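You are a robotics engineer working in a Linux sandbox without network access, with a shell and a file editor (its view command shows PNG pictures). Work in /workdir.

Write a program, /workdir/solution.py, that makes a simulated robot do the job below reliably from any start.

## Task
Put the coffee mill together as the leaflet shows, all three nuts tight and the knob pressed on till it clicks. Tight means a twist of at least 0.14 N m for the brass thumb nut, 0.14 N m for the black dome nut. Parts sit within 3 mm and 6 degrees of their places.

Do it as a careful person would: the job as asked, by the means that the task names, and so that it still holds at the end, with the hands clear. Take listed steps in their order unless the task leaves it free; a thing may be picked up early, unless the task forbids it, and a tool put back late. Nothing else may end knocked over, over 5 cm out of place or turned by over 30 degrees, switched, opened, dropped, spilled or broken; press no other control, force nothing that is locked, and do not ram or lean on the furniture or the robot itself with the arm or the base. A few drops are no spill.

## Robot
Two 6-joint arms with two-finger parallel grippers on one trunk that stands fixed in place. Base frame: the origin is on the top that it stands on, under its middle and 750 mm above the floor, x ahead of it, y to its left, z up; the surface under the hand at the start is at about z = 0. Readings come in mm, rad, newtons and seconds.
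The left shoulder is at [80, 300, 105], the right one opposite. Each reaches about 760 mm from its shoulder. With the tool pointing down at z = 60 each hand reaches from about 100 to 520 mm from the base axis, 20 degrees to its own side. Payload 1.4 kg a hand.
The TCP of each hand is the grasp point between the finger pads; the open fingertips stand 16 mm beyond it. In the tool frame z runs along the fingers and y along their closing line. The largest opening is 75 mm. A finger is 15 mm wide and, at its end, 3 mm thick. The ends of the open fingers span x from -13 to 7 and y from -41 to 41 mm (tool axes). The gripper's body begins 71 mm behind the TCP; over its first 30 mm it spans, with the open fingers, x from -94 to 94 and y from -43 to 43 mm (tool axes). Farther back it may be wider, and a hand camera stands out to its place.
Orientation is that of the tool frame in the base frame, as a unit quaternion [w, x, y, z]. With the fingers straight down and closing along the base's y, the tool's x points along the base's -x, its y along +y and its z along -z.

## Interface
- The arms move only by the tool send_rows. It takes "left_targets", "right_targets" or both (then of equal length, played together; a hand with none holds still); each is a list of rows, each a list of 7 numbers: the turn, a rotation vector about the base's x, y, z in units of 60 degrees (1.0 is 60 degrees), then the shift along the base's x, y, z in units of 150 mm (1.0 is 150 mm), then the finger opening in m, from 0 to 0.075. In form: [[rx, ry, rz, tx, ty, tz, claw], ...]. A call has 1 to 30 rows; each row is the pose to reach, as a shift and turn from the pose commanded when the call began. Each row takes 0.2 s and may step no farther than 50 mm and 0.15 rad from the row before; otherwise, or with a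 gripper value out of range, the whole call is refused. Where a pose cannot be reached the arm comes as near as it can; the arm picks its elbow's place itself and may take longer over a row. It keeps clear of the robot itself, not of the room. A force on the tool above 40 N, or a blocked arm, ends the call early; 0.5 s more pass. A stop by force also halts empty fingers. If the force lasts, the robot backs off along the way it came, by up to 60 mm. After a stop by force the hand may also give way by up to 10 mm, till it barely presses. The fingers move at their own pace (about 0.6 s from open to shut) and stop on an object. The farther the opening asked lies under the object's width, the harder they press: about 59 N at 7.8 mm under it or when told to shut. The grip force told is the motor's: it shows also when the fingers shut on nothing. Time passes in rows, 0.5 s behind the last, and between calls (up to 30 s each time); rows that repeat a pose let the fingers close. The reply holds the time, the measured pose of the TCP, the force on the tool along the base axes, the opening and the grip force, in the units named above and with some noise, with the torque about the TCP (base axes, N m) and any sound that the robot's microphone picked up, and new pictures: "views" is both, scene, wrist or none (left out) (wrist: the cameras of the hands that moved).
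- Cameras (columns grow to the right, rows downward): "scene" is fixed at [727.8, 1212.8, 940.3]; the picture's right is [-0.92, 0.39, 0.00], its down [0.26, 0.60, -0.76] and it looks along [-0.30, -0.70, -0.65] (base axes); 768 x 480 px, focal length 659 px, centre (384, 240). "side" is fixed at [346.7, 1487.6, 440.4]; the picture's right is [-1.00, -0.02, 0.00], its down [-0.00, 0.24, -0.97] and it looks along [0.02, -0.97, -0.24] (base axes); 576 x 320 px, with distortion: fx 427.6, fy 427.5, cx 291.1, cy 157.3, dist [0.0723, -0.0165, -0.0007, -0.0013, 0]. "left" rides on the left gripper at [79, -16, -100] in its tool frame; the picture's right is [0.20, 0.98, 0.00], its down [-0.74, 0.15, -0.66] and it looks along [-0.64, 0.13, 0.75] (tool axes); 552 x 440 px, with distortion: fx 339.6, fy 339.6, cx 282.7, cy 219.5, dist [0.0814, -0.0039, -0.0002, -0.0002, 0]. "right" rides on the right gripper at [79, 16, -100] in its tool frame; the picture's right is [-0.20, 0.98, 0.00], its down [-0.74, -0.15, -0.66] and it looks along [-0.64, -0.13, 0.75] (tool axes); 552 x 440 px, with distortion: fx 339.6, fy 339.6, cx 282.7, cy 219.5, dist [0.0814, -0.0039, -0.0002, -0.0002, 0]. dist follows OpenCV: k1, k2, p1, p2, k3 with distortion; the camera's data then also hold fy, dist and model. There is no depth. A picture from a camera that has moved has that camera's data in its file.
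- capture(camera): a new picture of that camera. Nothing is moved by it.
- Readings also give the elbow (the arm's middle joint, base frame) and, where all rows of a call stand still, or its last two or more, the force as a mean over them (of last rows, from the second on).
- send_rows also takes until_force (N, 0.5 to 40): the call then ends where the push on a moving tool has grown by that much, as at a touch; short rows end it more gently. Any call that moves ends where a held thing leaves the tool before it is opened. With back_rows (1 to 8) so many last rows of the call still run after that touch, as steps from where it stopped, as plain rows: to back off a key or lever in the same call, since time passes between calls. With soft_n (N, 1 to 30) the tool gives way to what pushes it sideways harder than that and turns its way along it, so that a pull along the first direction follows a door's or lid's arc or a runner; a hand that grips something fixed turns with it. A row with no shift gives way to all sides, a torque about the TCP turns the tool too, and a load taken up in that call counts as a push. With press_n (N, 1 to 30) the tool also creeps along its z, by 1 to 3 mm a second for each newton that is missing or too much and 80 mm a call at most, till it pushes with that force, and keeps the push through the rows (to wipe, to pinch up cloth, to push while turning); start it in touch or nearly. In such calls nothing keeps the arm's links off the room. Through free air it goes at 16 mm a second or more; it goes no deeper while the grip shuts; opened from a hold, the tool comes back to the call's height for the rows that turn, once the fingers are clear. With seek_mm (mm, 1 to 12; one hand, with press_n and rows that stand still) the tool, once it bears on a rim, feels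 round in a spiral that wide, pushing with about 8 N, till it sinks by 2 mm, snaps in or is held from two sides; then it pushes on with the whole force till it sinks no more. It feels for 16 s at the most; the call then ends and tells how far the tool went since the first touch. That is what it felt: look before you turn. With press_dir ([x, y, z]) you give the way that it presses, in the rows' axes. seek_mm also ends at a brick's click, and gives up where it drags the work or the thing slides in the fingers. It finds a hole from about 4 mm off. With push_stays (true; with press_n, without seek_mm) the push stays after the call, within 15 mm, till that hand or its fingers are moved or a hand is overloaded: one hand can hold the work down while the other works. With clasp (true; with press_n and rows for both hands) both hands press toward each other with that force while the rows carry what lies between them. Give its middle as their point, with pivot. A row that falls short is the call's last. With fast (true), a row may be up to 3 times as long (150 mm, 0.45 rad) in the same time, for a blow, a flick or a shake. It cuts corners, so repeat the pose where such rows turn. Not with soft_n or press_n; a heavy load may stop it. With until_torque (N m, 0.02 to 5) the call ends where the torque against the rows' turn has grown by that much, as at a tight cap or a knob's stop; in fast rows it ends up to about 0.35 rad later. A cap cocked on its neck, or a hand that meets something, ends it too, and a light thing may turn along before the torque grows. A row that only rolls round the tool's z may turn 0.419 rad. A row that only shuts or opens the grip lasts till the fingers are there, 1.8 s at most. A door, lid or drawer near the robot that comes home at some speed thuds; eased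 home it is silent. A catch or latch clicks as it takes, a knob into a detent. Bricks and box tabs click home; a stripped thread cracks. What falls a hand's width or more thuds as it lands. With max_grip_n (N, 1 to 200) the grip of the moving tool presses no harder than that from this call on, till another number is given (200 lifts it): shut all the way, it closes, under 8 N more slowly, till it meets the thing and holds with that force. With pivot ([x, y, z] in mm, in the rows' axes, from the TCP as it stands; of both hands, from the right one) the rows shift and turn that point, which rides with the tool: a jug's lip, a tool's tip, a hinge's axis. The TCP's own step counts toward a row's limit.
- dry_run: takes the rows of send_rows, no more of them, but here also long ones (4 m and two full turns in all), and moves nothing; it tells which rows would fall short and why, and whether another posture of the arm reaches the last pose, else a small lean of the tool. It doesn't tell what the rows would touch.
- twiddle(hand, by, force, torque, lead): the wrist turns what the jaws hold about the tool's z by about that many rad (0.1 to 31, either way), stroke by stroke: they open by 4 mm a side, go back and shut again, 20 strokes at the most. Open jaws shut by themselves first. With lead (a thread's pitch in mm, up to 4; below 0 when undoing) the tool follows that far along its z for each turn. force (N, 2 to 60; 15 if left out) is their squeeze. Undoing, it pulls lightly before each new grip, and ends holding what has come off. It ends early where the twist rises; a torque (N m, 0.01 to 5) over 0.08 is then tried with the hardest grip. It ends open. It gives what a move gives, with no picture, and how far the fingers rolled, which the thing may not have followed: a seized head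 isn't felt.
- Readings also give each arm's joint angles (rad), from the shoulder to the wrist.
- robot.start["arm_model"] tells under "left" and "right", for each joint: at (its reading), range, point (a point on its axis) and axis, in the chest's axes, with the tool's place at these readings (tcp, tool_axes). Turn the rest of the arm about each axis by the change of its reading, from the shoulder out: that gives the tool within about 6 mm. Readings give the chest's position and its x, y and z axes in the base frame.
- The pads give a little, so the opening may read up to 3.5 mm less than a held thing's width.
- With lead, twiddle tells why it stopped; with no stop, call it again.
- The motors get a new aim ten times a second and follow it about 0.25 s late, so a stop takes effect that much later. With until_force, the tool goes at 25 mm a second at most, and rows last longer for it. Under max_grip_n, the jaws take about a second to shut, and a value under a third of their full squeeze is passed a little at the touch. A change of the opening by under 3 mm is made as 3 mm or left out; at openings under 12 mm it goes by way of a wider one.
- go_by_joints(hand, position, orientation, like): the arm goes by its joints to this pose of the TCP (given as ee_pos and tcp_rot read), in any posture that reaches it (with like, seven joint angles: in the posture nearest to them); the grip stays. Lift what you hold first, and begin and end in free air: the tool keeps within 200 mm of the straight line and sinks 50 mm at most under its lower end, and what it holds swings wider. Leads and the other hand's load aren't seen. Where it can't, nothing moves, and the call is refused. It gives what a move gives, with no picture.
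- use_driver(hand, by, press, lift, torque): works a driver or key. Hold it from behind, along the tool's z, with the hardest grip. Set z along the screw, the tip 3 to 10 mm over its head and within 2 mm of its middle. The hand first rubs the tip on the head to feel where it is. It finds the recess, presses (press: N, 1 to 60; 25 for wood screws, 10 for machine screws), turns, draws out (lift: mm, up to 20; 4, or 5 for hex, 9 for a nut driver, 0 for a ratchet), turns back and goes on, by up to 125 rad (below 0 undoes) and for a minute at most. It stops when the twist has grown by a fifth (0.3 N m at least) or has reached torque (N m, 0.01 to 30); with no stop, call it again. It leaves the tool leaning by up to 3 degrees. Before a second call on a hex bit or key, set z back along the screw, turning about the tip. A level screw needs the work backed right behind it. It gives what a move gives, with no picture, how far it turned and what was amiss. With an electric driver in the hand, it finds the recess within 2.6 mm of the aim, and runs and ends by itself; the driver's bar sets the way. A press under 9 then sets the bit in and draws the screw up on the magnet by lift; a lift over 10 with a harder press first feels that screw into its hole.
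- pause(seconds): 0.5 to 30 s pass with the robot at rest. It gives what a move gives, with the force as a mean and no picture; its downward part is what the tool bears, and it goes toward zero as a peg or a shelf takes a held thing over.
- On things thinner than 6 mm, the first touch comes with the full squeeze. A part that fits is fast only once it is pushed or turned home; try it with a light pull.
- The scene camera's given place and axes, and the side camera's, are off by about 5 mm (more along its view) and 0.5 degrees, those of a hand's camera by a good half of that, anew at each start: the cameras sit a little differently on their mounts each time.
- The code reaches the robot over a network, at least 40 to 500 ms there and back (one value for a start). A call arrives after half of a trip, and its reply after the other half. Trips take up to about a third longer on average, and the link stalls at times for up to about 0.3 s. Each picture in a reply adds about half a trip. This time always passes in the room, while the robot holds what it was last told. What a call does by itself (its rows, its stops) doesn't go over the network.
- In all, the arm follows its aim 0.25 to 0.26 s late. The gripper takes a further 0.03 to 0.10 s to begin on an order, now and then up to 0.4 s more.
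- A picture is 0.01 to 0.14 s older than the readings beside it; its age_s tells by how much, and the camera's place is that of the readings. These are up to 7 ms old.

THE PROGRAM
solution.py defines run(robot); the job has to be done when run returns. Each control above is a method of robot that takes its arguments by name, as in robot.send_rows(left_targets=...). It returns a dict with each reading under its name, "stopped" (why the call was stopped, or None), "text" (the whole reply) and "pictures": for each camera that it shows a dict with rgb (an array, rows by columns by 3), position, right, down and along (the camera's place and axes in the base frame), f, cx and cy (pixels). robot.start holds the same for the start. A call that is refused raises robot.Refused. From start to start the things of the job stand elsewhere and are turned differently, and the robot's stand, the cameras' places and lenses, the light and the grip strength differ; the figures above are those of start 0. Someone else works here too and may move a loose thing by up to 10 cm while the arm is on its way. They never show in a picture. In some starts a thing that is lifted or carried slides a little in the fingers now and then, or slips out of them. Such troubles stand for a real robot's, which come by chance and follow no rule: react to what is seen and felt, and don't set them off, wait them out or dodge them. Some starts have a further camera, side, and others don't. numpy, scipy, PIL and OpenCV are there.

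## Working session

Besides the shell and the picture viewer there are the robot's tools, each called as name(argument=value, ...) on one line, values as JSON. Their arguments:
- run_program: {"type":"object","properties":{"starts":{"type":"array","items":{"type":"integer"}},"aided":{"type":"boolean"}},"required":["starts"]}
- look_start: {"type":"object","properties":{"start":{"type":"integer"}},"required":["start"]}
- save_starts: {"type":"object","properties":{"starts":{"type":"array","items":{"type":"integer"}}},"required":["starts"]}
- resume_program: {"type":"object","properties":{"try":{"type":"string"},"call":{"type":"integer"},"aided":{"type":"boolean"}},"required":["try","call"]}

Start 0 reads:
time_s: 0.0
left_ee_pos: [397.9, 296.8, 101.3]
left_tcp_rot: [-0.01, -0.001, 1.0, -0.002]
left_force: [-0.3, -0.9, -0.9]
left_torque: [0.01, 0.0, -0.01]
left_width: 75.0
left_grip_force: 0.3
left_joint angles: [0.007, 0.449, 0.0, 1.372, 1.34, 1.567, 0.009]
left_elbow: [193.8, 299.1, 343.0]
right_ee_pos: [388.9, -220.4, 119.2]
right_tcp_rot: [-0.012, 0.001, 1.0, 0.0]
right_force: [-1.9, -0.2, -0.5]
right_torque: [0.0, 0.02, 0.0]
right_width: 75.0
right_grip_force: 0.0
right_joint angles: [0.208, 0.452, 0.0, 1.297, 1.417, 1.567, 0.209]
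right_elbow: [192.0, -272.0, 343.1]
chest position: [-0.2, -0.0, 105.0]
chest axes: [[1.0, 0.0, 0.0], [0.0, 1.0, 0.0], [0.0, 0.0, 1.0]]
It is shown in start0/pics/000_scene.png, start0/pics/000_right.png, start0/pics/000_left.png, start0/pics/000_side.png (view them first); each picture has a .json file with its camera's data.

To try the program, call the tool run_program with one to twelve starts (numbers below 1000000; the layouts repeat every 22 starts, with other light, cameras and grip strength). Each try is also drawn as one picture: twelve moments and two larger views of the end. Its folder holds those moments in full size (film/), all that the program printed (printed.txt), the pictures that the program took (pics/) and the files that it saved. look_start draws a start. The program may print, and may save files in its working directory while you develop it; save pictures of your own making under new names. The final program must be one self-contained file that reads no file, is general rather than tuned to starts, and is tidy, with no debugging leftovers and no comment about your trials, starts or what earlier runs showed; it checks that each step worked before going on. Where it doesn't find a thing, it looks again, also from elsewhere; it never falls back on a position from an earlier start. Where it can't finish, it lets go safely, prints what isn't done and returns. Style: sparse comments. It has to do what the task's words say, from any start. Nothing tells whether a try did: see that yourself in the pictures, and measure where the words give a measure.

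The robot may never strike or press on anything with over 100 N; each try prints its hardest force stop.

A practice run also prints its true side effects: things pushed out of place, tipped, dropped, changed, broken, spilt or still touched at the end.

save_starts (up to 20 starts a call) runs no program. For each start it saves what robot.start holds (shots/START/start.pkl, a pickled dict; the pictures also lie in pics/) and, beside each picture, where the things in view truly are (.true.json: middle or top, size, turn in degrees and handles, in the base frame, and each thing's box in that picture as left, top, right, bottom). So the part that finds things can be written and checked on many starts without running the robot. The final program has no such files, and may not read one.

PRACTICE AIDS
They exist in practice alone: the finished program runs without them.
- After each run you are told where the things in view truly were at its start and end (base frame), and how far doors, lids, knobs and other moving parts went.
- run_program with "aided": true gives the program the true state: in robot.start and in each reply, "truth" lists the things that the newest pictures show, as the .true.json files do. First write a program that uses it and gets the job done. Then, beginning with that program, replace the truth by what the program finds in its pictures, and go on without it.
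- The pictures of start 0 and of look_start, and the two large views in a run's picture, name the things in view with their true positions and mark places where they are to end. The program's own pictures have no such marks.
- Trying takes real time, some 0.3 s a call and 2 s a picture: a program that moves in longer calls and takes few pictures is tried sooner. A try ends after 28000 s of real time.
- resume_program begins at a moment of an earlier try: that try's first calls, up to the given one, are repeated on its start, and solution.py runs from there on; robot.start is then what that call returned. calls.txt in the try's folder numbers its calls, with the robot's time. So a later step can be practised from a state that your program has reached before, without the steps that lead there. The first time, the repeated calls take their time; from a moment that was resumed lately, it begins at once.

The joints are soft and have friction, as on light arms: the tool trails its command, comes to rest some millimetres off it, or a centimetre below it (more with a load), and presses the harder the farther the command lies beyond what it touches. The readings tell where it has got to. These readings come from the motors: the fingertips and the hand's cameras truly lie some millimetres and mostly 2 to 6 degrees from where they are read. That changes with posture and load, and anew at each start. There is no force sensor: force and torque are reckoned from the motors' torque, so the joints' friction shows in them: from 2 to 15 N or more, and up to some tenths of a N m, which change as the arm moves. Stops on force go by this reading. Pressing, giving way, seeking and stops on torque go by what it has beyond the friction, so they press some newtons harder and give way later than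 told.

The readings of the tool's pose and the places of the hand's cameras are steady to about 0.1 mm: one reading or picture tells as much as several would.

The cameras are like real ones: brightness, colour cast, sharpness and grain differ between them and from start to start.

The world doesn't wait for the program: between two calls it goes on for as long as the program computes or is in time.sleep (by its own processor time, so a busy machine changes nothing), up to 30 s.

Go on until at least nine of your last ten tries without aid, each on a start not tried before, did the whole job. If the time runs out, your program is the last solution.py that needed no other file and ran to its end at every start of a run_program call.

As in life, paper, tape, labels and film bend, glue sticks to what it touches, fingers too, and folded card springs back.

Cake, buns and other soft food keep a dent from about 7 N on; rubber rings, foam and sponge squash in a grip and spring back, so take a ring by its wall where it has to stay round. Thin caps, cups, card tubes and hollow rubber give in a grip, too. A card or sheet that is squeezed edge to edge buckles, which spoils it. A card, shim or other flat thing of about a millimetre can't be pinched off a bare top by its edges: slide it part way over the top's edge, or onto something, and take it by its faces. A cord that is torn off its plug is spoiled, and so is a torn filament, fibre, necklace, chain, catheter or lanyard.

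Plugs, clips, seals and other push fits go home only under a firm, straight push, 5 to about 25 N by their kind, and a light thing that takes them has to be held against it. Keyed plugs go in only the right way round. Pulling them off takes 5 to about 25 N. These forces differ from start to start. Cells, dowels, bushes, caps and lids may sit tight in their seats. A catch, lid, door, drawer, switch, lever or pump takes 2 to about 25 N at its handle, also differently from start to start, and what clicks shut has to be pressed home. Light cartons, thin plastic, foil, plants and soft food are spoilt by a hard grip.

```bash
cd /workdir; ls -laR . | head -60; for f in start0/pics/*.json; do echo $f; cat $f; echo; done; nproc; free -g; python3 -V
```

```text
.:
total 16
drwxr-xr-x  4 agent agent 4096 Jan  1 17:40 .
drwxr-xr-x 22 root  root  4096 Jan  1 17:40 ..
drwxr-xr-x  2 agent agent 4096 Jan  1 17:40 pics
drwxr-xr-x  3 agent agent 4096 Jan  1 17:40 start0

./pics:
total 8
drwxr-xr-x 2 agent agent 4096 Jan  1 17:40 .
drwxr-xr-x 4 agent agent 4096 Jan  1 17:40 ..

./start0:
total 12
drwxr-xr-x 3 agent agent 4096 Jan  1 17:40 .
drwxr-xr-x 4 agent agent 4096 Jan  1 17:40 ..
drwxr-xr-x 2 agent agent 4096 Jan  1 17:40 pics

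./start0/pics:
total 1476
drwxr-xr-x 2 agent agent   4096 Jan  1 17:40 .
drwxr-xr-x 3 agent agent   4096 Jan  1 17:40 ..
-rw-r--r-- 1 agent agent    275 Jan  1  1970 000_left.json
-rw-r--r-- 1 agent agent 370082 Jan  1  1970 000_left.png
-rw-r--r-- 1 agent agent    278 Jan  1  1970 000_right.json
-rw-r--r-- 1 agent agent 263154 Jan  1  1970 000_right.png
-rw-r--r-- 1 agent agent    195 Jan  1  1970 000_scene.json
-rw-r--r-- 1 agent agent 513777 Jan  1  1970 000_scene.png
-rw-r--r-- 1 agent agent    277 Jan  1  1970 000_side.json
-rw-r--r-- 1 agent agent 327692 Jan  1  1970 000_side.png
start0/pics/000_left.json
{"position": [321.8, 281.2, 202.7], "right": [-0.2064, 0.9785, -0.0001], "down": [0.7517, 0.1586, 0.6401], "along": [0.6263, 0.132, -0.7683], "f": 339.6, "cx": 282.7, "cy": 219.5, "fy": 339.6, "dist": [0.0814, -0.0039, -0.0002, -0.0002, 0], "model": "radial", "age_s": 0.023}
start0/pics/000_right.json
{"position": [312.0, -204.3, 221.6], "right": [0.2026, 0.9792, -0.0059], "down": [0.7551, -0.1523, 0.6377], "along": [0.6236, -0.1336, -0.7703], "f": 339.6, "cx": 282.7, "cy": 219.5, "fy": 339.6, "dist": [0.0814, -0.0039, -0.0002, -0.0002, 0], "model": "radial", "age_s": 0.023}
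start0/pics/000_scene.json
{"position": [727.8, 1212.8, 940.3], "right": [-0.9192, 0.3938, 0.0], "down": [0.2563, 0.5982, -0.7593], "along": [-0.299, -0.6979, -0.6507], "f": 659.4, "cx": 384.0, "cy": 240.0, "age_s": 0.107}
start0/pics/000_side.json
{"position": [346.7, 1487.6, 440.4], "right": [-0.9999, -0.0162, 0.0], "down": [-0.0039, 0.2411, -0.9705], "along": [0.0157, -0.9704, -0.2411], "f": 427.6, "cx": 291.1, "cy": 157.3, "fy": 427.5, "dist": [0.0723, -0.0165, -0.0007, -0.0013, 0], "model": "radial", "age_s": 0.084}
2
               total        used        free      shared  buff/cache   available
Mem:               3           0           3           0           0           3
Swap:              0           0           0
Python 3.13.15
```

View /workdir/start0/pics/000_scene.png

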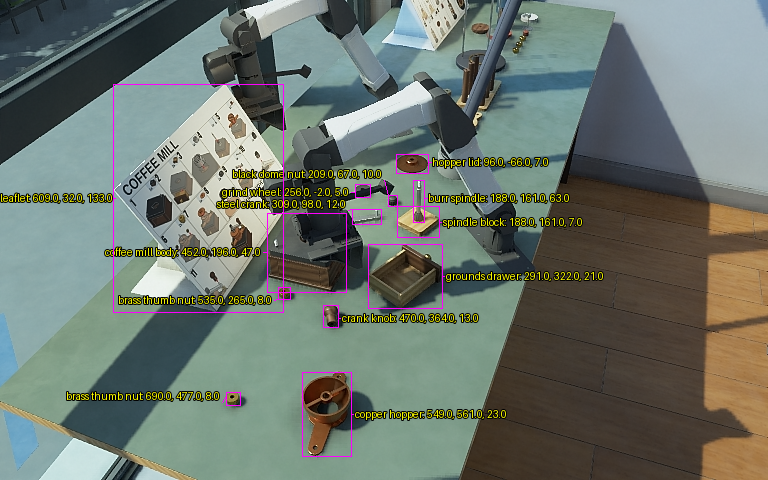

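View /workdir/start0/pics/000_right.png

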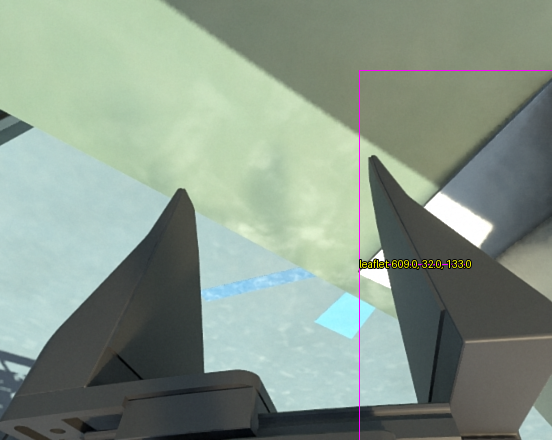

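View /workdir/start0/pics/000_left.png

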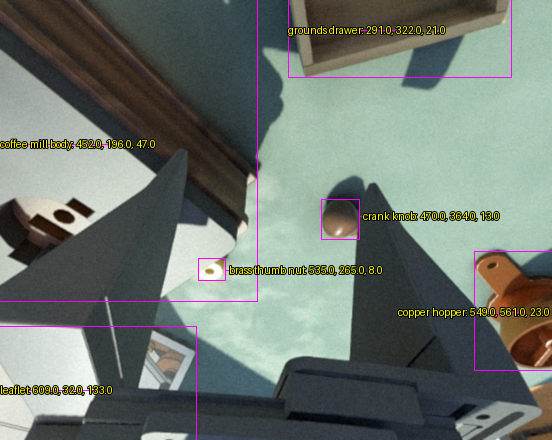

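View /workdir/start0/pics/000_side.png

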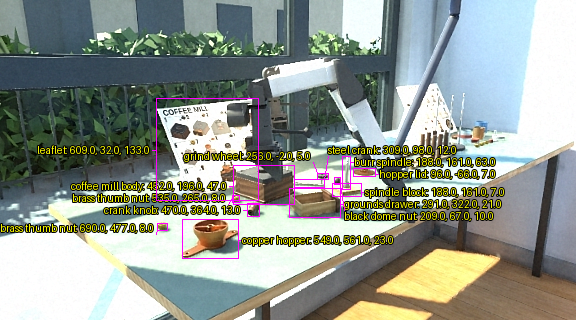

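save_starts(starts=[0,1,2,3,4,5,6,7,8,9,10,11,12,13,14,15,16,17,18,19])

```text
shots/0: start.pkl, pics/000_scene.true.json, pics/000_right.true.json, pics/000_left.true.json, pics/000_side.true.json
shots/1: start.pkl, pics/000_scene.true.json, pics/000_right.true.json, pics/000_left.true.json, pics/000_side.true.json
shots/2: start.pkl, pics/000_scene.true.json, pics/000_right.true.json, pics/000_left.true.json, pics/000_side.true.json
shots/3: start.pkl, pics/000_scene.true.json, pics/000_right.true.json, pics/000_left.true.json, pics/000_side.true.json
shots/4: start.pkl, pics/000_scene.true.json, pics/000_right.true.json, pics/000_left.true.json, pics/000_side.true.json
shots/5: start.pkl, pics/000_scene.true.json, pics/000_right.true.json, pics/000_left.true.json, pics/000_side.true.json
shots/6: start.pkl, pics/000_scene.true.json, pics/000_right.true.json, pics/000_left.true.json, pics/000_side.true.json
shots/7: start.pkl, pics/000_scene.true.json, pics/000_right.true.json, pics/000_left.true.json, pics/000_side.true.json
shots/8: start.pkl, pics/000_scene.true.json, pics/000_right.true.json, pics/000_left.true.json, pics/000_side.true.json
shots/9: start.pkl, pics/000_scene.true.json, pics/000_right.true.json, pics/000_left.true.json, pics/000_side.true.json
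shots/10: start.pkl, pics/000_scene.true.json, pics/000_right.true.json, pics/000_left.true.json, pics/000_side.true.json
shots/11: start.pkl, pics/000_scene.true.json, pics/000_right.true.json, pics/000_left.true.json, pics/000_side.true.json
shots/12: start.pkl, pics/000_scene.true.json, pics/000_right.true.json, pics/000_left.true.json, pics/000_side.true.json
shots/13: start.pkl, pics/000_scene.true.json, pics/000_right.true.json, pics/000_left.true.json, pics/000_side.true.json
shots/14: start.pkl, pics/000_scene.true.json, pics/000_right.true.json, pics/000_left.true.json, pics/000_side.true.json
shots/15: start.pkl, pics/000_scene.true.json, pics/000_right.true.json, pics/000_left.true.json, pics/000_side.true.json
shots/16: start.pkl, pics/000_scene.true.json, pics/000_right.true.json, pics/000_left.true.json, pics/000_side.true.json
shots/17: start.pkl, pics/000_scene.true.json, pics/000_right.true.json, pics/000_left.true.json, pics/000_side.true.json
shots/18: start.pkl, pics/000_scene.true.json, pics/000_right.true.json, pics/000_left.true.json, pics/000_side.true.json
shots/19: start.pkl, pics/000_scene.true.json, pics/000_right.true.json, pics/000_left.true.json, pics/000_side.true.json
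```

look_start(start=1)

```text
time_s: 0.0
left_ee_pos: [393.6, 296.9, 112.4]
left_tcp_rot: [-0.019, 0.0, 1.0, -0.002]
left_force: [0.1, -0.3, 0.0]
left_torque: [-0.01, -0.01, 0.0]
left_width: 74.9
left_grip_force: 0.0
left_joint angles: [0.007, 0.45, 0.0, 1.33, 1.401, 1.567, 0.007]
left_elbow: [194.9, 299.0, 342.8]
right_ee_pos: [397.0, -296.6, 118.9]
right_tcp_rot: [-0.018, 0.0, 1.0, 0.003]
right_force: [0.0, 0.0, -0.4]
right_torque: [0.0, -0.04, 0.0]
right_width: 74.9
right_grip_force: 0.0
right_joint angles: [0.007, 0.464, 0.0, 1.283, 1.431, 1.566, 0.007]
right_elbow: [198.0, -299.1, 340.9]
chest position: [0.1, -0.0, 104.8]
chest axes: [[1.0, 0.0, 0.0], [0.0, 1.0, 0.0], [0.0, 0.0, 1.0]]
pictures: runs/002_start1/pics/000_scene.png, runs/002_start1/pics/000_right.png, runs/002_start1/pics/000_left.png, runs/002_start1/pics/000_side.png
```

```bash
cd /workdir; ls -R shots/0; cat shots/0/pics/000_scene.true.json; echo; python3 -c "
import pickle,pprint
d=pickle.load(open('shots/0/start.pkl','rb'))
for k,v in d.items():
    if k=='pictures':
        for c,p in v.items(): print(c,{a:(b if a!='rgb' else b.shape) for a,b in p.items()})
    else: print(k,repr(v))
"; pip list 2>/dev/null; which gcc g++ cc clang
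```

```text
shots/0:
pics
start.pkl

shots/0/pics:
000_left.json
000_left.png
000_left.true.json
000_right.json
000_right.png
000_right.true.json
000_scene.json
000_scene.png
000_scene.true.json
000_side.json
000_side.png
000_side.true.json
{"time_s": 0.0, "things": [{"name": "coffee mill body", "centre": [452.0, 196.0, 47.0], "size": [140.0, 138.0, 93.0], "yaw": -42.0, "tilt": 0, "foot_top_z": [0.0, 93.0], "box": [267, 213, 346, 292]}, {"name": "grounds drawer", "centre": [291.0, 322.0, 21.0], "size": [104.0, 136.0, 42.0], "yaw": -68.0, "tilt": 0, "foot_top_z": [0.0, 42.0], "box": [368, 244, 442, 308]}, {"name": "burr spindle", "centre": [188.0, 161.0, 63.0], "size": [25.0, 25.0, 113.0], "yaw": -154.0, "tilt": 0, "foot_top_z": [6.0, 119.0], "box": [413, 180, 424, 222]}, {"name": "copper hopper", "centre": [549.0, 561.0, 23.0], "size": [127.0, 127.0, 46.0], "yaw": 9.0, "tilt": 0, "foot_top_z": [0.0, 46.0], "box": [302, 372, 351, 456]}, {"name": "hopper lid", "centre": [96.0, -66.0, 7.0], "size": [82.0, 82.0, 14.0], "yaw": -33.0, "tilt": 0, "foot_top_z": [0.0, 14.0], "box": [396, 154, 428, 173]}, {"name": "grind wheel", "centre": [256.0, -2.0, 5.0], "size": [40.0, 40.0, 10.0], "yaw": 45.0, "tilt": 0, "foot_top_z": [0.0, 10.0], "box": [355, 184, 370, 197]}, {"name": "steel crank", "centre": [309.0, 98.0, 12.0], "size": [106.0, 24.0, 24.0], "yaw": 171.0, "tilt": 0, "foot_top_z": [0.0, 24.0], "box": [352, 209, 381, 224]}, {"name": "brass thumb nut", "centre": [690.0, 477.0, 8.0], "size": [22.0, 22.0, 15.0], "yaw": -57.0, "tilt": 0, "foot_top_z": [0.0, 15.0], "box": [226, 392, 240, 405]}, {"name": "brass thumb nut", "centre": [535.0, 265.0, 8.0], "size": [22.0, 22.0, 15.0], "yaw": 50.0, "tilt": 0, "foot_top_z": [0.0, 15.0], "box": [278, 287, 290, 299]}, {"name": "black dome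 nut", "centre": [209.0, 67.0, 10.0], "size": [22.0, 22.0, 20.0], "yaw": 104.0, "tilt": 0, "foot_top_z": [0.0, 20.0], "box": [388, 195, 397, 206]}, {"name": "crank knob", "centre": [470.0, 364.0, 13.0], "size": [29.0, 29.0, 40.0], "yaw": 75.0, "tilt": 81, "foot_top_z": [-4.0, 31.0], "box": [323, 305, 338, 327]}, {"name": "spindle block", "centre": [188.0, 161.0, 7.0], "size": [70.0, 70.0, 14.0], "yaw": -154.0, "tilt": 0, "foot_top_z": [0.0, 14.0], "box": [397, 206, 439, 237]}, {"name": "leaflet", "centre": [609.0, 32.0, 133.0], "size": [420.0, 193.0, 265.0], "yaw": -130.0, "tilt": 0, "foot_top_z": [0.0, 265.0], "box": [113, 84, 283, 312]}]}
stopped None
text 'time_s: 0.0\nleft_ee_pos: [397.9, 296.8, 101.3]\nleft_tcp_rot: [-0.01, -0.001, 1.0, -0.002]\nleft_force: [-0.3, -0.9, -0.9]\nleft_torque: [0.01, 0.0, -0.01]\nleft_width: 75.0\nleft_grip_force: 0.3\nleft_joint angles: [0.007, 0.449, 0.0, 1.372, 1.34, 1.567, 0.009]\nleft_elbow: [193.8, 299.1, 343.0]\nright_ee_pos: [388.9, -220.4, 119.2]\nright_tcp_rot: [-0.012, 0.001, 1.0, 0.0]\nright_force: [-1.9, -0.2, -0.5]\nright_torque: [0.0, 0.02, 0.0]\nright_width: 75.0\nright_grip_force: 0.0\nright_joint angles: [0.208, 0.452, 0.0, 1.297, 1.417, 1.567, 0.209]\nright_elbow: [192.0, -272.0, 343.1]\nchest position: [-0.2, -0.0, 105.0]\nchest axes: [[1.0, 0.0, 0.0], [0.0, 1.0, 0.0], [0.0, 0.0, 1.0]]'
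time_s 0.0
left_ee_pos [397.9, 296.8, 101.3]
left_tcp_rot [-0.01, -0.001, 1.0, -0.002]
left_force [-0.3, -0.9, -0.9]
left_torque [0.01, 0.0, -0.01]
left_width 75.0
left_grip_force 0.3
left_joint angles [0.007, 0.449, 0.0, 1.372, 1.34, 1.567, 0.009]
left_elbow [193.8, 299.1, 343.0]
right_ee_pos [388.9, -220.4, 119.2]
right_tcp_rot [-0.012, 0.001, 1.0, 0.0]
right_force [-1.9, -0.2, -0.5]
right_torque [0.0, 0.02, 0.0]
right_width 75.0
right_grip_force 0.0
right_joint angles [0.208, 0.452, 0.0, 1.297, 1.417, 1.567, 0.209]
right_elbow [192.0, -272.0, 343.1]
chest position [-0.2, -0.0, 105.0]
chest axes [[1.0, 0.0, 0.0], [0.0, 1.0, 0.0], [0.0, 0.0, 1.0]]
scene {'position': array([ 727.8, 1212.8,  940.3]), 'right': array([-0.9192,  0.3938,  0.    ]), 'down': array([ 0.2563,  0.5982, -0.7593]), 'along': array([-0.299 , -0.6979, -0.6507]), 'f': 659.4, 'cx': 384.0, 'cy': 240.0, 'age_s': 0.107, 'rgb': (480, 768, 3)}
right {'position': array([ 312. , -204.3,  221.6]), 'right': array([ 0.2026,  0.9792, -0.0059]), 'down': array([ 0.7551, -0.1523,  0.6377]), 'along': array([ 0.6236, -0.1336, -0.7703]), 'f': 339.6, 'cx': 282.7, 'cy': 219.5, 'fy': 339.6, 'dist': array([ 0.0814, -0.0039, -0.0002, -0.0002,  0.    ]), 'model': 'radial', 'age_s': 0.023, 'rgb': (440, 552, 3)}
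left {'position': array([321.8, 281.2, 202.7]), 'right': array([-2.064e-01,  9.785e-01, -1.000e-04]), 'down': array([0.7517, 0.1586, 0.6401]), 'along': array([ 0.6263,  0.132 , -0.7683]), 'f': 339.6, 'cx': 282.7, 'cy': 219.5, 'fy': 339.6, 'dist': array([ 0.0814, -0.0039, -0.0002, -0.0002,  0.    ]), 'model': 'radial', 'age_s': 0.023, 'rgb': (440, 552, 3)}
side {'position': array([ 346.7, 1487.6,  440.4]), 'right': array([-0.9999, -0.0162,  0.    ]), 'down': array([-0.0039,  0.2411, -0.9705]), 'along': array([ 0.0157, -0.9704, -0.2411]), 'f': 427.6, 'cx': 291.1, 'cy': 157.3, 'fy': 427.5, 'dist': array([ 0.0723, -0.0165, -0.0007, -0.0013,  0.    ]), 'model': 'radial', 'age_s': 0.084, 'rgb': (320, 576, 3)}
arm_model {'left': {'at': [0.00628, 0.44838, 0.0, 1.37183, 1.34111, 1.56643, 0.0082], 'range': [[-2.58309, 3.01942], [-1.53589, 2.05949], [0.0, 0.0], [0.03491, 3.05433], [-1.53589, 1.53589], [0.03491, 3.10669], [-2.05949, 2.05949]], 'point': [[60.0, 300.0, -40.9], [80.0, 299.8, 0.0], [80.0, 299.8, 0.0], [194.5, 299.1, 237.9], [446.7, 297.5, 235.6], [484.7, 297.3, 160.8], [444.5, 297.4, 126.3]], 'axis': [[0.0, 0.0, -1.0], [0.0063, 1.0, 0.0], [0.0, 0.0, 0.0], [0.0063, 1.0, 0.0], [0.0063, 1.0, 0.0], [0.9998, -0.0063, -0.0199], [0.0199, 0.0042, 0.9998]], 'slides': [False, False, False, False, False, False, False], 'tcp': [397.9, 296.8, -3.8], 'tool_axes': [[-0.9998, -0.0019, 0.0199], [-0.0019, 1.0, -0.0042], [-0.0199, -0.0042, -0.9998]]}, 'right': {'at': [0.20839, 0.45152, 0.0, 1.29643, 1.41721, 1.56643, 0.20979], 'range': [[-2.58309, 3.01942], [-1.53589, 2.05949], [0.0, 0.0], [0.03491, 3.05433], [-1.53589, 1.53589], [0.03491, 3.10669], [-2.05949, 2.05949]], 'point': [[60.0, -300.0, -40.9], [79.6, -295.8, 0.0], [79.6, -295.8, 0.0], [192.3, -272.0, 237.6], [438.6, -219.9, 253.5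], [475.5, -212.2, 178.6], [436.0, -220.4, 144.2]], 'axis': [[0.0, 0.0, 1.0], [-0.2068, 0.9784, 0.0], [0.0, 0.0, 0.0], [-0.2068, 0.9784, 0.0], [-0.2068, 0.9784, 0.0], [-0.9781, -0.2068, 0.0235], [-0.0239, -0.0006, -0.9997]], 'slides': [False, False, False, False, False, False, False], 'tcp': [388.9, -220.4, 14.3], 'tool_axes': [[-0.9997, 0.0015, 0.0239], [0.0015, 1.0, -0.0007], [-0.0239, -0.0006, -0.9997]]}}which: no gcc in (/usr/local/sbin:/usr/local/bin:/usr/sbin:/usr/bin:/sbin:/bin)
which: no g++ in (/usr/local/sbin:/usr/local/bin:/usr/sbin:/usr/bin:/sbin:/bin)
which: no cc in (/usr/local/sbin:/usr/local/bin:/usr/sbin:/usr/bin:/sbin:/bin)
which: no clang in (/usr/local/sbin:/usr/local/bin:/usr/sbin:/usr/bin:/sbin:/bin)
```

View /workdir/runs/002_start1/pics/000_scene.png

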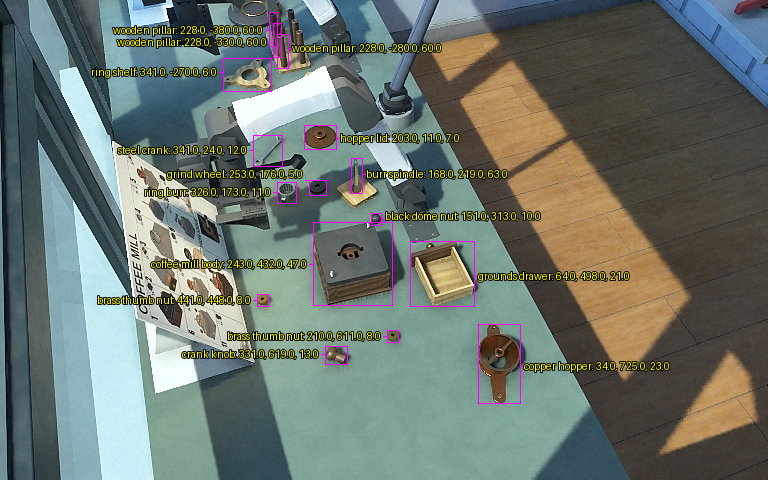

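save_starts(starts=[20,21,22,23,24,25,26,27,28,29,30,31,32,33,34,35,36,37,38,39])

```text
shots/20: start.pkl, pics/000_scene.true.json, pics/000_right.true.json, pics/000_left.true.json, pics/000_side.true.json
shots/21: start.pkl, pics/000_scene.true.json, pics/000_right.true.json, pics/000_left.true.json, pics/000_side.true.json
shots/22: start.pkl, pics/000_scene.true.json, pics/000_right.true.json, pics/000_left.true.json, pics/000_side.true.json
shots/23: start.pkl, pics/000_scene.true.json, pics/000_right.true.json, pics/000_left.true.json, pics/000_side.true.json
shots/24: start.pkl, pics/000_scene.true.json, pics/000_right.true.json, pics/000_left.true.json, pics/000_side.true.json
shots/25: start.pkl, pics/000_scene.true.json, pics/000_right.true.json, pics/000_left.true.json, pics/000_side.true.json
shots/26: start.pkl, pics/000_scene.true.json, pics/000_right.true.json, pics/000_left.true.json, pics/000_side.true.json
shots/27: start.pkl, pics/000_scene.true.json, pics/000_right.true.json, pics/000_left.true.json, pics/000_side.true.json
shots/28: start.pkl, pics/000_scene.true.json, pics/000_right.true.json, pics/000_left.true.json, pics/000_side.true.json
shots/29: start.pkl, pics/000_scene.true.json, pics/000_right.true.json, pics/000_left.true.json, pics/000_side.true.json
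shots/30: start.pkl, pics/000_scene.true.json, pics/000_right.true.json, pics/000_left.true.json, pics/000_side.true.json
shots/31: start.pkl, pics/000_scene.true.json, pics/000_right.true.json, pics/000_left.true.json, pics/000_side.true.json
shots/32: start.pkl, pics/000_scene.true.json, pics/000_right.true.json, pics/000_left.true.json, pics/000_side.true.json
shots/33: start.pkl, pics/000_scene.true.json, pics/000_right.true.json, pics/000_left.true.json, pics/000_side.true.json
shots/34: start.pkl, pics/000_scene.true.json, pics/000_right.true.json, pics/000_left.true.json, pics/000_side.true.json
shots/35: start.pkl, pics/000_scene.true.json, pics/000_right.true.json, pics/000_left.true.json, pics/000_side.true.json
shots/36: start.pkl, pics/000_scene.true.json, pics/000_right.true.json, pics/000_left.true.json, pics/000_side.true.json
shots/37: start.pkl, pics/000_scene.true.json, pics/000_right.true.json, pics/000_left.true.json, pics/000_side.true.json
shots/38: start.pkl, pics/000_scene.true.json, pics/000_right.true.json, pics/000_left.true.json, pics/000_side.true.json
shots/39: start.pkl, pics/000_scene.true.json, pics/000_right.true.json, pics/000_left.true.json, pics/000_side.true.json
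```

```bash
cd /workdir; python3 -c "
import numpy, scipy, cv2, PIL; print(numpy.__version__, scipy.__version__, cv2.__version__, PIL.__version__)"; ls /usr/local/lib/python3.13/site-packages; mkdir -p dev view; cat > dev/lst.py <<'E'
import json,glob,sys,pickle
for s in map(int,sys.argv[1:]):
    th={}
    for f in sorted(glob.glob(f'shots/{s}/pics/*.true.json')):
        for t in json.load(open(f))['things']:
            th.setdefault((t['name'],tuple(t['centre'])),[t,[]])[1].append(f.split('_')[-1].split('.')[0])
    d=pickle.load(open(f'shots/{s}/start.pkl','rb'))
    print('== start',s,list(d['pictures']),d['pictures']['scene']['position'],d['pictures']['scene']['f'],d['left_ee_pos'],d['right_ee_pos'])
    for k,(t,c) in sorted(th.items()):
        print('  ',t['name'],t['centre'],t['size'],t['yaw'],t['tilt'],c, {a:b for a,b in t.items() if a not in('name','centre','size','yaw','tilt','box','foot_top_z')} or '')
E
python3 dev/lst.py 0 1 2 3 4 5 22 23
```

```text
2.3.5 1.16.1 4.12.0 12.3.0
== start 0 ['scene', 'right', 'left', 'side'] [ 727.8 1212.8  940.3] 659.4 [397.9, 296.8, 101.3] [388.9, -220.4, 119.2]
   black dome nut [209.0, 67.0, 10.0] [22.0, 22.0, 20.0] 104.0 0 ['left', 'right', 'scene', 'side'] 
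   brass thumb nut [535.0, 265.0, 8.0] [22.0, 22.0, 15.0] 50.0 0 ['left', 'right', 'scene', 'side'] 
   brass thumb nut [690.0, 477.0, 8.0] [22.0, 22.0, 15.0] -57.0 0 ['left', 'right', 'scene', 'side'] 
   burr spindle [188.0, 161.0, 63.0] [25.0, 25.0, 113.0] -154.0 0 ['left', 'right', 'scene', 'side'] 
   coffee mill body [452.0, 196.0, 47.0] [140.0, 138.0, 93.0] -42.0 0 ['left', 'right', 'scene', 'side'] 
   copper hopper [549.0, 561.0, 23.0] [127.0, 127.0, 46.0] 9.0 0 ['left', 'right', 'scene', 'side'] 
   crank knob [470.0, 364.0, 13.0] [29.0, 29.0, 40.0] 75.0 81 ['left', 'right', 'scene', 'side'] 
   grind wheel [256.0, -2.0, 5.0] [40.0, 40.0, 10.0] 45.0 0 ['left', 'right', 'scene', 'side'] 
   grounds drawer [291.0, 322.0, 21.0] [104.0, 136.0, 42.0] -68.0 0 ['left', 'right', 'scene', 'side'] 
   hopper lid [96.0, -66.0, 7.0] [82.0, 82.0, 14.0] -33.0 0 ['left', 'right', 'scene', 'side'] 
   leaflet [609.0, 32.0, 133.0] [420.0, 193.0, 265.0] -130.0 0 ['left', 'right', 'scene', 'side'] 
   spindle block [188.0, 161.0, 7.0] [70.0, 70.0, 14.0] -154.0 0 ['left', 'right', 'scene', 'side'] 
   steel crank [309.0, 98.0, 12.0] [106.0, 24.0, 24.0] 171.0 0 ['left', 'right', 'scene', 'side'] 
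== start 1 ['scene', 'right', 'left', 'side'] [ 423.1 1210.4 1183.8] 659.4 [393.6, 296.9, 112.4] [397.0, -296.6, 118.9]
   black dome nut [151.0, 313.0, 10.0] [22.0, 22.0, 20.0] -52.0 0 ['left', 'right', 'scene', 'side'] 
   brass thumb nut [210.0, 611.0, 8.0] [22.0, 22.0, 15.0] -29.0 0 ['left', 'right', 'scene', 'side'] 
   brass thumb nut [441.0, 448.0, 8.0] [22.0, 22.0, 15.0] 102.0 0 ['left', 'right', 'scene', 'side'] 
   burr spindle [168.0, 219.0, 63.0] [25.0, 25.0, 113.0] -69.0 0 ['left', 'right', 'scene', 'side'] 
   coffee mill body [243.0, 432.0, 47.0] [140.0, 138.0, 93.0] -3.0 0 ['left', 'right', 'scene', 'side'] 
   copper hopper [34.0, 725.0, 23.0] [127.0, 127.0, 46.0] 26.0 0 ['left', 'right', 'scene', 'side'] 
   crank knob [331.0, 619.0, 13.0] [29.0, 29.0, 40.0] 138.0 81 ['left', 'right', 'scene', 'side'] 
   grind wheel [253.0, 176.0, 5.0] [40.0, 40.0, 10.0] 79.0 0 ['left', 'right', 'scene', 'side'] 
   grounds drawer [64.0, 498.0, 21.0] [104.0, 136.0, 42.0] 1.0 0 ['left', 'right', 'scene', 'side'] 
   hopper lid [203.0, 11.0, 7.0] [82.0, 82.0, 14.0] 39.0 0 ['left', 'right', 'scene', 'side'] 
   ring burr [326.0, 173.0, 11.0] [53.0, 42.0, 22.0] 57.0 0 ['left', 'right', 'scene', 'side'] 
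   ring shelf [341.0, -270.0, 6.0] [133.0, 119.0, 12.0] -90.0 0 ['left', 'right', 'scene', 'side'] 
   steel crank [341.0, 24.0, 12.0] [106.0, 24.0, 24.0] -138.0 0 ['left', 'right', 'scene', 'side'] 
   wooden pillar [228.0, -380.0, 60.0] [18.0, 18.0, 100.0] -90.0 0 ['left', 'right', 'scene', 'side'] 
   wooden pillar [228.0, -330.0, 60.0] [18.0, 18.0, 100.0] -90.0 0 ['left', 'right', 'scene', 'side'] 
   wooden pillar [228.0, -280.0, 60.0] [18.0, 18.0, 100.0] -90.0 0 ['left', 'right', 'scene', 'side'] 
== start 2 ['scene', 'right', 'left', 'side'] [-667.3  121.7 1076.6] 659.4 [188.5, 629.1, 109.8] [387.4, -220.7, 119.1]
   black dome nut [313.0, 142.0, 10.0] [22.0, 22.0, 20.0] -20.0 0 ['left', 'right', 'scene', 'side'] 
   brass thumb nut [480.0, 448.0, 8.0] [22.0, 22.0, 15.0] -71.0 0 ['left', 'right', 'scene', 'side'] 
   brass thumb nut [701.0, 433.0, 8.0] [22.0, 22.0, 15.0] -168.0 0 ['left', 'right', 'scene', 'side'] 
   burr spindle [240.0, 168.0, 63.0] [25.0, 25.0, 113.0] -126.0 0 ['left', 'right', 'scene', 'side'] 
   coffee mill body [387.0, 228.0, 47.0] [140.0, 138.0, 93.0] -42.0 0 ['left', 'right', 'scene', 'side'] 
   copper hopper [669.0, 577.0, 23.0] [127.0, 127.0, 46.0] 126.0 0 ['left', 'right', 'scene', 'side'] 
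   crank knob [508.0, 295.0, 13.0] [29.0, 29.0, 40.0] 133.0 81 ['left', 'right', 'scene', 'side'] 
   grind wheel [-3.0, 228.0, 5.0] [40.0, 40.0, 10.0] -61.0 0 ['left', 'right', 'scene', 'side'] 
   grounds drawer [258.0, 473.0, 21.0] [104.0, 136.0, 42.0] -17.0 0 ['left', 'right', 'scene', 'side'] 
   hopper lid [173.0, -49.0, 7.0] [82.0, 82.0, 14.0] 123.0 0 ['left', 'right', 'scene', 'side'] 
   leaflet [598.0, 88.0, 133.0] [420.0, 193.0, 265.0] -128.0 0 ['left', 'right', 'scene', 'side'] 
   ring burr [96.0, 101.0, 11.0] [53.0, 42.0, 22.0] -137.0 0 ['left', 'right', 'scene', 'side'] 
   spindle block [240.0, 168.0, 7.0] [70.0, 70.0, 14.0] -126.0 0 ['left', 'right', 'scene', 'side'] 
   steel crank [116.0, 407.0, 12.0] [106.0, 24.0, 24.0] 155.0 0 ['left', 'right', 'scene', 'side'] 
== start 3 ['scene', 'right', 'left', 'side'] [-425.3  206.7  836.7] 556.9 [397.6, 296.7, 116.1] [306.9, -297.1, 123.7]
   black dome nut [37.0, 132.0, 10.0] [22.0, 22.0, 20.0] 118.0 0 ['left', 'right', 'scene', 'side'] 
   brass thumb nut [226.0, 228.0, 8.0] [22.0, 22.0, 15.0] -44.0 0 ['left', 'right', 'scene', 'side'] 
   brass thumb nut [454.0, 394.0, 8.0] [22.0, 22.0, 15.0] 147.0 0 ['left', 'right', 'scene', 'side'] 
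   burr spindle [115.0, 86.0, 63.0] [25.0, 25.0, 113.0] -163.0 0 ['left', 'right', 'scene', 'side'] 
   coffee mill body [282.0, 364.0, 47.0] [140.0, 138.0, 93.0] -11.0 0 ['left', 'right', 'scene', 'side'] 
   copper hopper [411.0, 560.0, 23.0] [127.0, 127.0, 46.0] 111.0 0 ['left', 'right', 'scene', 'side'] 
   crank knob [593.0, 490.0, 13.0] [29.0, 29.0, 40.0] -92.0 81 ['left', 'right', 'scene', 'side'] 
   grind wheel [311.0, 24.0, 5.0] [40.0, 40.0, 10.0] -104.0 0 ['left', 'right', 'scene', 'side'] 
   grounds drawer [365.0, 145.0, 21.0] [104.0, 136.0, 42.0] 54.0 0 ['left', 'right', 'scene', 'side'] 
   hopper lid [-94.0, 75.0, 7.0] [82.0, 82.0, 14.0] 134.0 0 ['left', 'right', 'scene', 'side'] 
   leaflet [458.0, -35.0, 133.0] [420.0, 193.0, 265.0] -136.0 0 ['left', 'right', 'scene', 'side'] 
   ring burr [201.0, 138.0, 11.0] [53.0, 42.0, 22.0] -145.0 0 ['left', 'right', 'scene', 'side'] 
   spindle block [115.0, 86.0, 7.0] [70.0, 70.0, 14.0] -163.0 0 ['left', 'right', 'scene', 'side'] 
   steel crank [242.0, -61.0, 12.0] [106.0, 24.0, 24.0] -135.0 0 ['left', 'right', 'scene', 'side'] 
== start 4 ['scene', 'right', 'left', 'side'] [ -97.1 -525.2  815. ] 600.9 [397.1, 297.3, 109.5] [397.4, -296.7, 117.7]
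   black dome nut [359.0, 242.0, 10.0] [22.0, 22.0, 20.0] 169.0 0 ['left', 'right', 'scene', 'side'] 
   brass thumb nut [360.0, 541.0, 8.0] [22.0, 22.0, 15.0] -50.0 0 ['left', 'right', 'scene', 'side'] 
   brass thumb nut [439.0, 595.0, 8.0] [22.0, 22.0, 15.0] -44.0 0 ['left', 'right', 'scene', 'side'] 
   burr spindle [144.0, 178.0, 63.0] [25.0, 25.0, 113.0] -94.0 0 ['left', 'right', 'scene', 'side'] 
   coffee mill body [224.0, 349.0, 47.0] [140.0, 138.0, 93.0] -79.0 0 ['left', 'right', 'scene', 'side'] 
   copper hopper [241.0, 719.0, 23.0] [127.0, 127.0, 46.0] 14.0 0 ['left', 'right', 'scene', 'side'] 
   crank knob [474.0, 520.0, 13.0] [29.0, 29.0, 40.0] 11.0 81 ['left', 'right', 'scene', 'side'] 
   grind wheel [384.0, 114.0, 5.0] [40.0, 40.0, 10.0] 79.0 0 ['left', 'right', 'scene', 'side'] 
   grounds drawer [164.0, 546.0, 21.0] [104.0, 136.0, 42.0] 91.0 0 ['left', 'right', 'scene', 'side'] 
   hopper lid [362.0, 5.0, 7.0] [82.0, 82.0, 14.0] -62.0 0 ['left', 'right', 'scene', 'side'] 
   leaflet [549.0, 258.0, 133.0] [420.0, 193.0, 265.0] -95.0 0 ['left', 'right', 'scene', 'side'] 
   ring burr [-6.0, 101.0, 11.0] [53.0, 42.0, 22.0] -131.0 0 ['left', 'right', 'scene', 'side'] 
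   ring shelf [218.0, -215.0, 6.0] [133.0, 119.0, 12.0] -90.0 0 ['left', 'right', 'scene', 'side'] 
   ring shelf [341.0, -320.0, 6.0] [133.0, 119.0, 12.0] -90.0 0 ['left', 'right', 'scene', 'side'] 
   steel crank [237.0, 106.0, 12.0] [106.0, 24.0, 24.0] -178.0 0 ['left', 'right', 'scene', 'side'] 
   wooden pillar [176.0, -330.0, 60.0] [18.0, 18.0, 100.0] -90.0 0 ['left', 'right', 'scene', 'side'] 
== start 5 ['scene', 'right', 'left', 'side'] [851.9 416.4 941.4] 528.8 [397.4, 296.4, 113.6] [307.9, -297.1, 121.9]
   black dome nut [-35.0, -71.0, 10.0] [22.0, 22.0, 20.0] -3.0 0 ['left', 'right', 'scene', 'side'] 
   brass thumb nut [499.0, 273.0, 8.0] [22.0, 22.0, 15.0] -97.0 0 ['left', 'right', 'scene', 'side'] 
   brass thumb nut [596.0, 464.0, 8.0] [22.0, 22.0, 15.0] -30.0 0 ['left', 'right', 'scene', 'side'] 
   burr spindle [218.0, 76.0, 63.0] [25.0, 25.0, 113.0] -130.0 0 ['left', 'right', 'scene', 'side'] 
   coffee mill body [393.0, 152.0, 47.0] [140.0, 138.0, 93.0] -143.0 0 ['left', 'right', 'scene', 'side'] 
   copper hopper [224.0, 269.0, 23.0] [127.0, 127.0, 46.0] 130.0 0 ['left', 'right', 'scene', 'side'] 
   crank knob [618.0, 370.0, 13.0] [29.0, 29.0, 40.0] 105.0 81 ['left', 'right', 'scene', 'side'] 
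   grind wheel [182.0, -76.0, 5.0] [40.0, 40.0, 10.0] 122.0 0 ['left', 'right', 'scene', 'side'] 
   grounds drawer [319.0, 458.0, 21.0] [104.0, 136.0, 42.0] 116.0 0 ['left', 'right', 'scene', 'side'] 
   hopper lid [293.0, -22.0, 7.0] [82.0, 82.0, 14.0] -5.0 0 ['left', 'right', 'scene', 'side'] 
   leaflet [550.0, -15.0, 133.0] [420.0, 193.0, 265.0] -134.0 0 ['left', 'right', 'scene', 'side'] 
   ring burr [102.0, -103.0, 11.0] [53.0, 42.0, 22.0] -5.0 0 ['left', 'right', 'scene', 'side'] 
   ring shelf [-92.0, -361.0, 6.0] [133.0, 119.0, 12.0] -135.0 0 ['left', 'right', 'scene', 'side'] 
   spindle block [218.0, 76.0, 7.0] [70.0, 70.0, 14.0] -130.0 0 ['left', 'right', 'scene', 'side'] 
   steel crank [101.0, 142.0, 12.0] [106.0, 24.0, 24.0] 3.0 0 ['left', 'right', 'scene', 'side'] 
== start 22 ['scene', 'right', 'left', 'side'] [955.4 351.5 917.9] 504.3 [398.2, 296.8, 101.3] [389.1, -220.3, 119.0]
   black dome nut [209.0, 67.0, 10.0] [22.0, 22.0, 20.0] 104.0 0 ['left', 'right', 'scene', 'side'] 
   brass thumb nut [535.0, 265.0, 8.0] [22.0, 22.0, 15.0] 50.0 0 ['left', 'right', 'scene', 'side'] 
   brass thumb nut [690.0, 477.0, 8.0] [22.0, 22.0, 15.0] -57.0 0 ['left', 'right', 'scene', 'side'] 
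   burr spindle [188.0, 161.0, 63.0] [25.0, 25.0, 113.0] -154.0 0 ['left', 'right', 'scene', 'side'] 
   coffee mill body [452.0, 196.0, 47.0] [140.0, 138.0, 93.0] -42.0 0 ['left', 'right', 'scene', 'side'] 
   copper hopper [549.0, 561.0, 23.0] [127.0, 127.0, 46.0] 9.0 0 ['left', 'right', 'scene', 'side'] 
   crank knob [470.0, 364.0, 13.0] [29.0, 29.0, 40.0] 75.0 81 ['left', 'right', 'scene', 'side'] 
   grind wheel [256.0, -2.0, 5.0] [40.0, 40.0, 10.0] 45.0 0 ['left', 'right', 'scene', 'side'] 
   grounds drawer [291.0, 322.0, 21.0] [104.0, 136.0, 42.0] -68.0 0 ['left', 'right', 'scene', 'side'] 
   hopper lid [96.0, -66.0, 7.0] [82.0, 82.0, 14.0] -33.0 0 ['left', 'right', 'scene', 'side'] 
   leaflet [609.0, 32.0, 133.0] [420.0, 193.0, 265.0] -130.0 0 ['left', 'right', 'scene', 'side'] 
   ring burr [15.0, 135.0, 11.0] [53.0, 42.0, 22.0] 83.0 0 ['left', 'right', 'scene', 'side'] 
   spindle block [188.0, 161.0, 7.0] [70.0, 70.0, 14.0] -154.0 0 ['left', 'right', 'scene', 'side'] 
   steel crank [309.0, 98.0, 12.0] [106.0, 24.0, 24.0] 171.0 0 ['left', 'right', 'scene', 'side'] 
== start 23 ['scene', 'right', 'left', 'side'] [  73.5 1248.3 1162.2] 610.4 [393.2, 296.8, 112.1] [397.0, -296.5, 118.8]
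   black dome nut [151.0, 313.0, 10.0] [22.0, 22.0, 20.0] -52.0 0 ['left', 'right', 'scene', 'side'] 
   brass thumb nut [210.0, 611.0, 8.0] [22.0, 22.0, 15.0] -29.0 0 ['left', 'right', 'scene', 'side'] 
   brass thumb nut [441.0, 448.0, 8.0] [22.0, 22.0, 15.0] 102.0 0 ['left', 'right', 'scene', 'side'] 
   burr spindle [168.0, 219.0, 63.0] [25.0, 25.0, 113.0] -69.0 0 ['left', 'right', 'scene', 'side'] 
   coffee mill body [243.0, 432.0, 47.0] [140.0, 138.0, 93.0] -3.0 0 ['left', 'right', 'scene', 'side'] 
   copper hopper [34.0, 725.0, 23.0] [127.0, 127.0, 46.0] 26.0 0 ['left', 'right', 'scene', 'side'] 
   crank knob [331.0, 619.0, 13.0] [29.0, 29.0, 40.0] 138.0 81 ['left', 'right', 'scene', 'side'] 
   grind wheel [253.0, 176.0, 5.0] [40.0, 40.0, 10.0] 79.0 0 ['left', 'right', 'scene', 'side'] 
   grounds drawer [64.0, 498.0, 21.0] [104.0, 136.0, 42.0] 1.0 0 ['left', 'right', 'scene', 'side'] 
   hopper lid [203.0, 11.0, 7.0] [82.0, 82.0, 14.0] 39.0 0 ['left', 'right', 'scene', 'side'] 
   ring burr [326.0, 173.0, 11.0] [53.0, 42.0, 22.0] 57.0 0 ['left', 'right', 'scene', 'side'] 
   ring shelf [341.0, -270.0, 6.0] [133.0, 119.0, 12.0] -90.0 0 ['left', 'right', 'scene', 'side'] 
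   steel crank [341.0, 24.0, 12.0] [106.0, 24.0, 24.0] -138.0 0 ['left', 'right', 'scene', 'side'] 
   wooden pillar [228.0, -380.0, 60.0] [18.0, 18.0, 100.0] -90.0 0 ['left', 'right', 'scene', 'side'] 
   wooden pillar [228.0, -330.0, 60.0] [18.0, 18.0, 100.0] -90.0 0 ['left', 'right', 'scene', 'side'] 
```

```bash
cd /workdir; cat > dev/mont.py <<'E'
import sys,cv2,numpy as np
def mont(files,out,cols=2,w=768,h=480,label=True):
    ims=[]
    for f in files:
        im=cv2.imread(f) if isinstance(f,str) else f
        s=min(w/im.shape[1],h/im.shape[0])
        im=cv2.resize(im,None,fx=s,fy=s,interpolation=cv2.INTER_AREA if s<1 else cv2.INTER_CUBIC)
        c=np.zeros((h,w,3),np.uint8); c[:im.shape[0],:im.shape[1]]=im[:h,:w]
        if label and isinstance(f,str): cv2.putText(c,f[-40:],(3,14),0,0.45,(0,255,255),1)
        ims.append(c)
    while len(ims)%cols: ims.append(np.zeros((h,w,3),np.uint8))
    cv2.imwrite(out,np.vstack([np.hstack(ims[i:i+cols]) for i in range(0,len(ims),cols)]))
if __name__=='__main__':
    mont(sys.argv[5:],sys.argv[1],int(sys.argv[2]),int(sys.argv[3]),int(sys.argv[4]))
E
python3 dev/mont.py view/a.png 2 768 480 shots/{2,3,4,5,6,7}/pics/000_scene.png
python3 dev/mont.py view/b.png 2 768 480 shots/{8,9,10,11,12,13}/pics/000_scene.png
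python3 -c "import matplotlib; print(matplotlib.__version__)"; python3 -c "
import pkgutil; print([m.name for m in pkgutil.iter_modules() if 'site' in str(m.module_finder) or 'dist' in str(m.module_finder)])"
```

```text
['OpenGL', 'PIL', 'absl', 'etils', 'fsspec', 'glfw', 'importlib_resources', 'mujoco', 'numpy', 'scipy', 'typing_extensions', 'zipp']Traceback (most recent call last):
  File "<string>", line 1, in <module>
    import matplotlib; print(matplotlib.__version__)
    ^^^^^^^^^^^^^^^^^
ModuleNotFoundError: No module named 'matplotlib'
```

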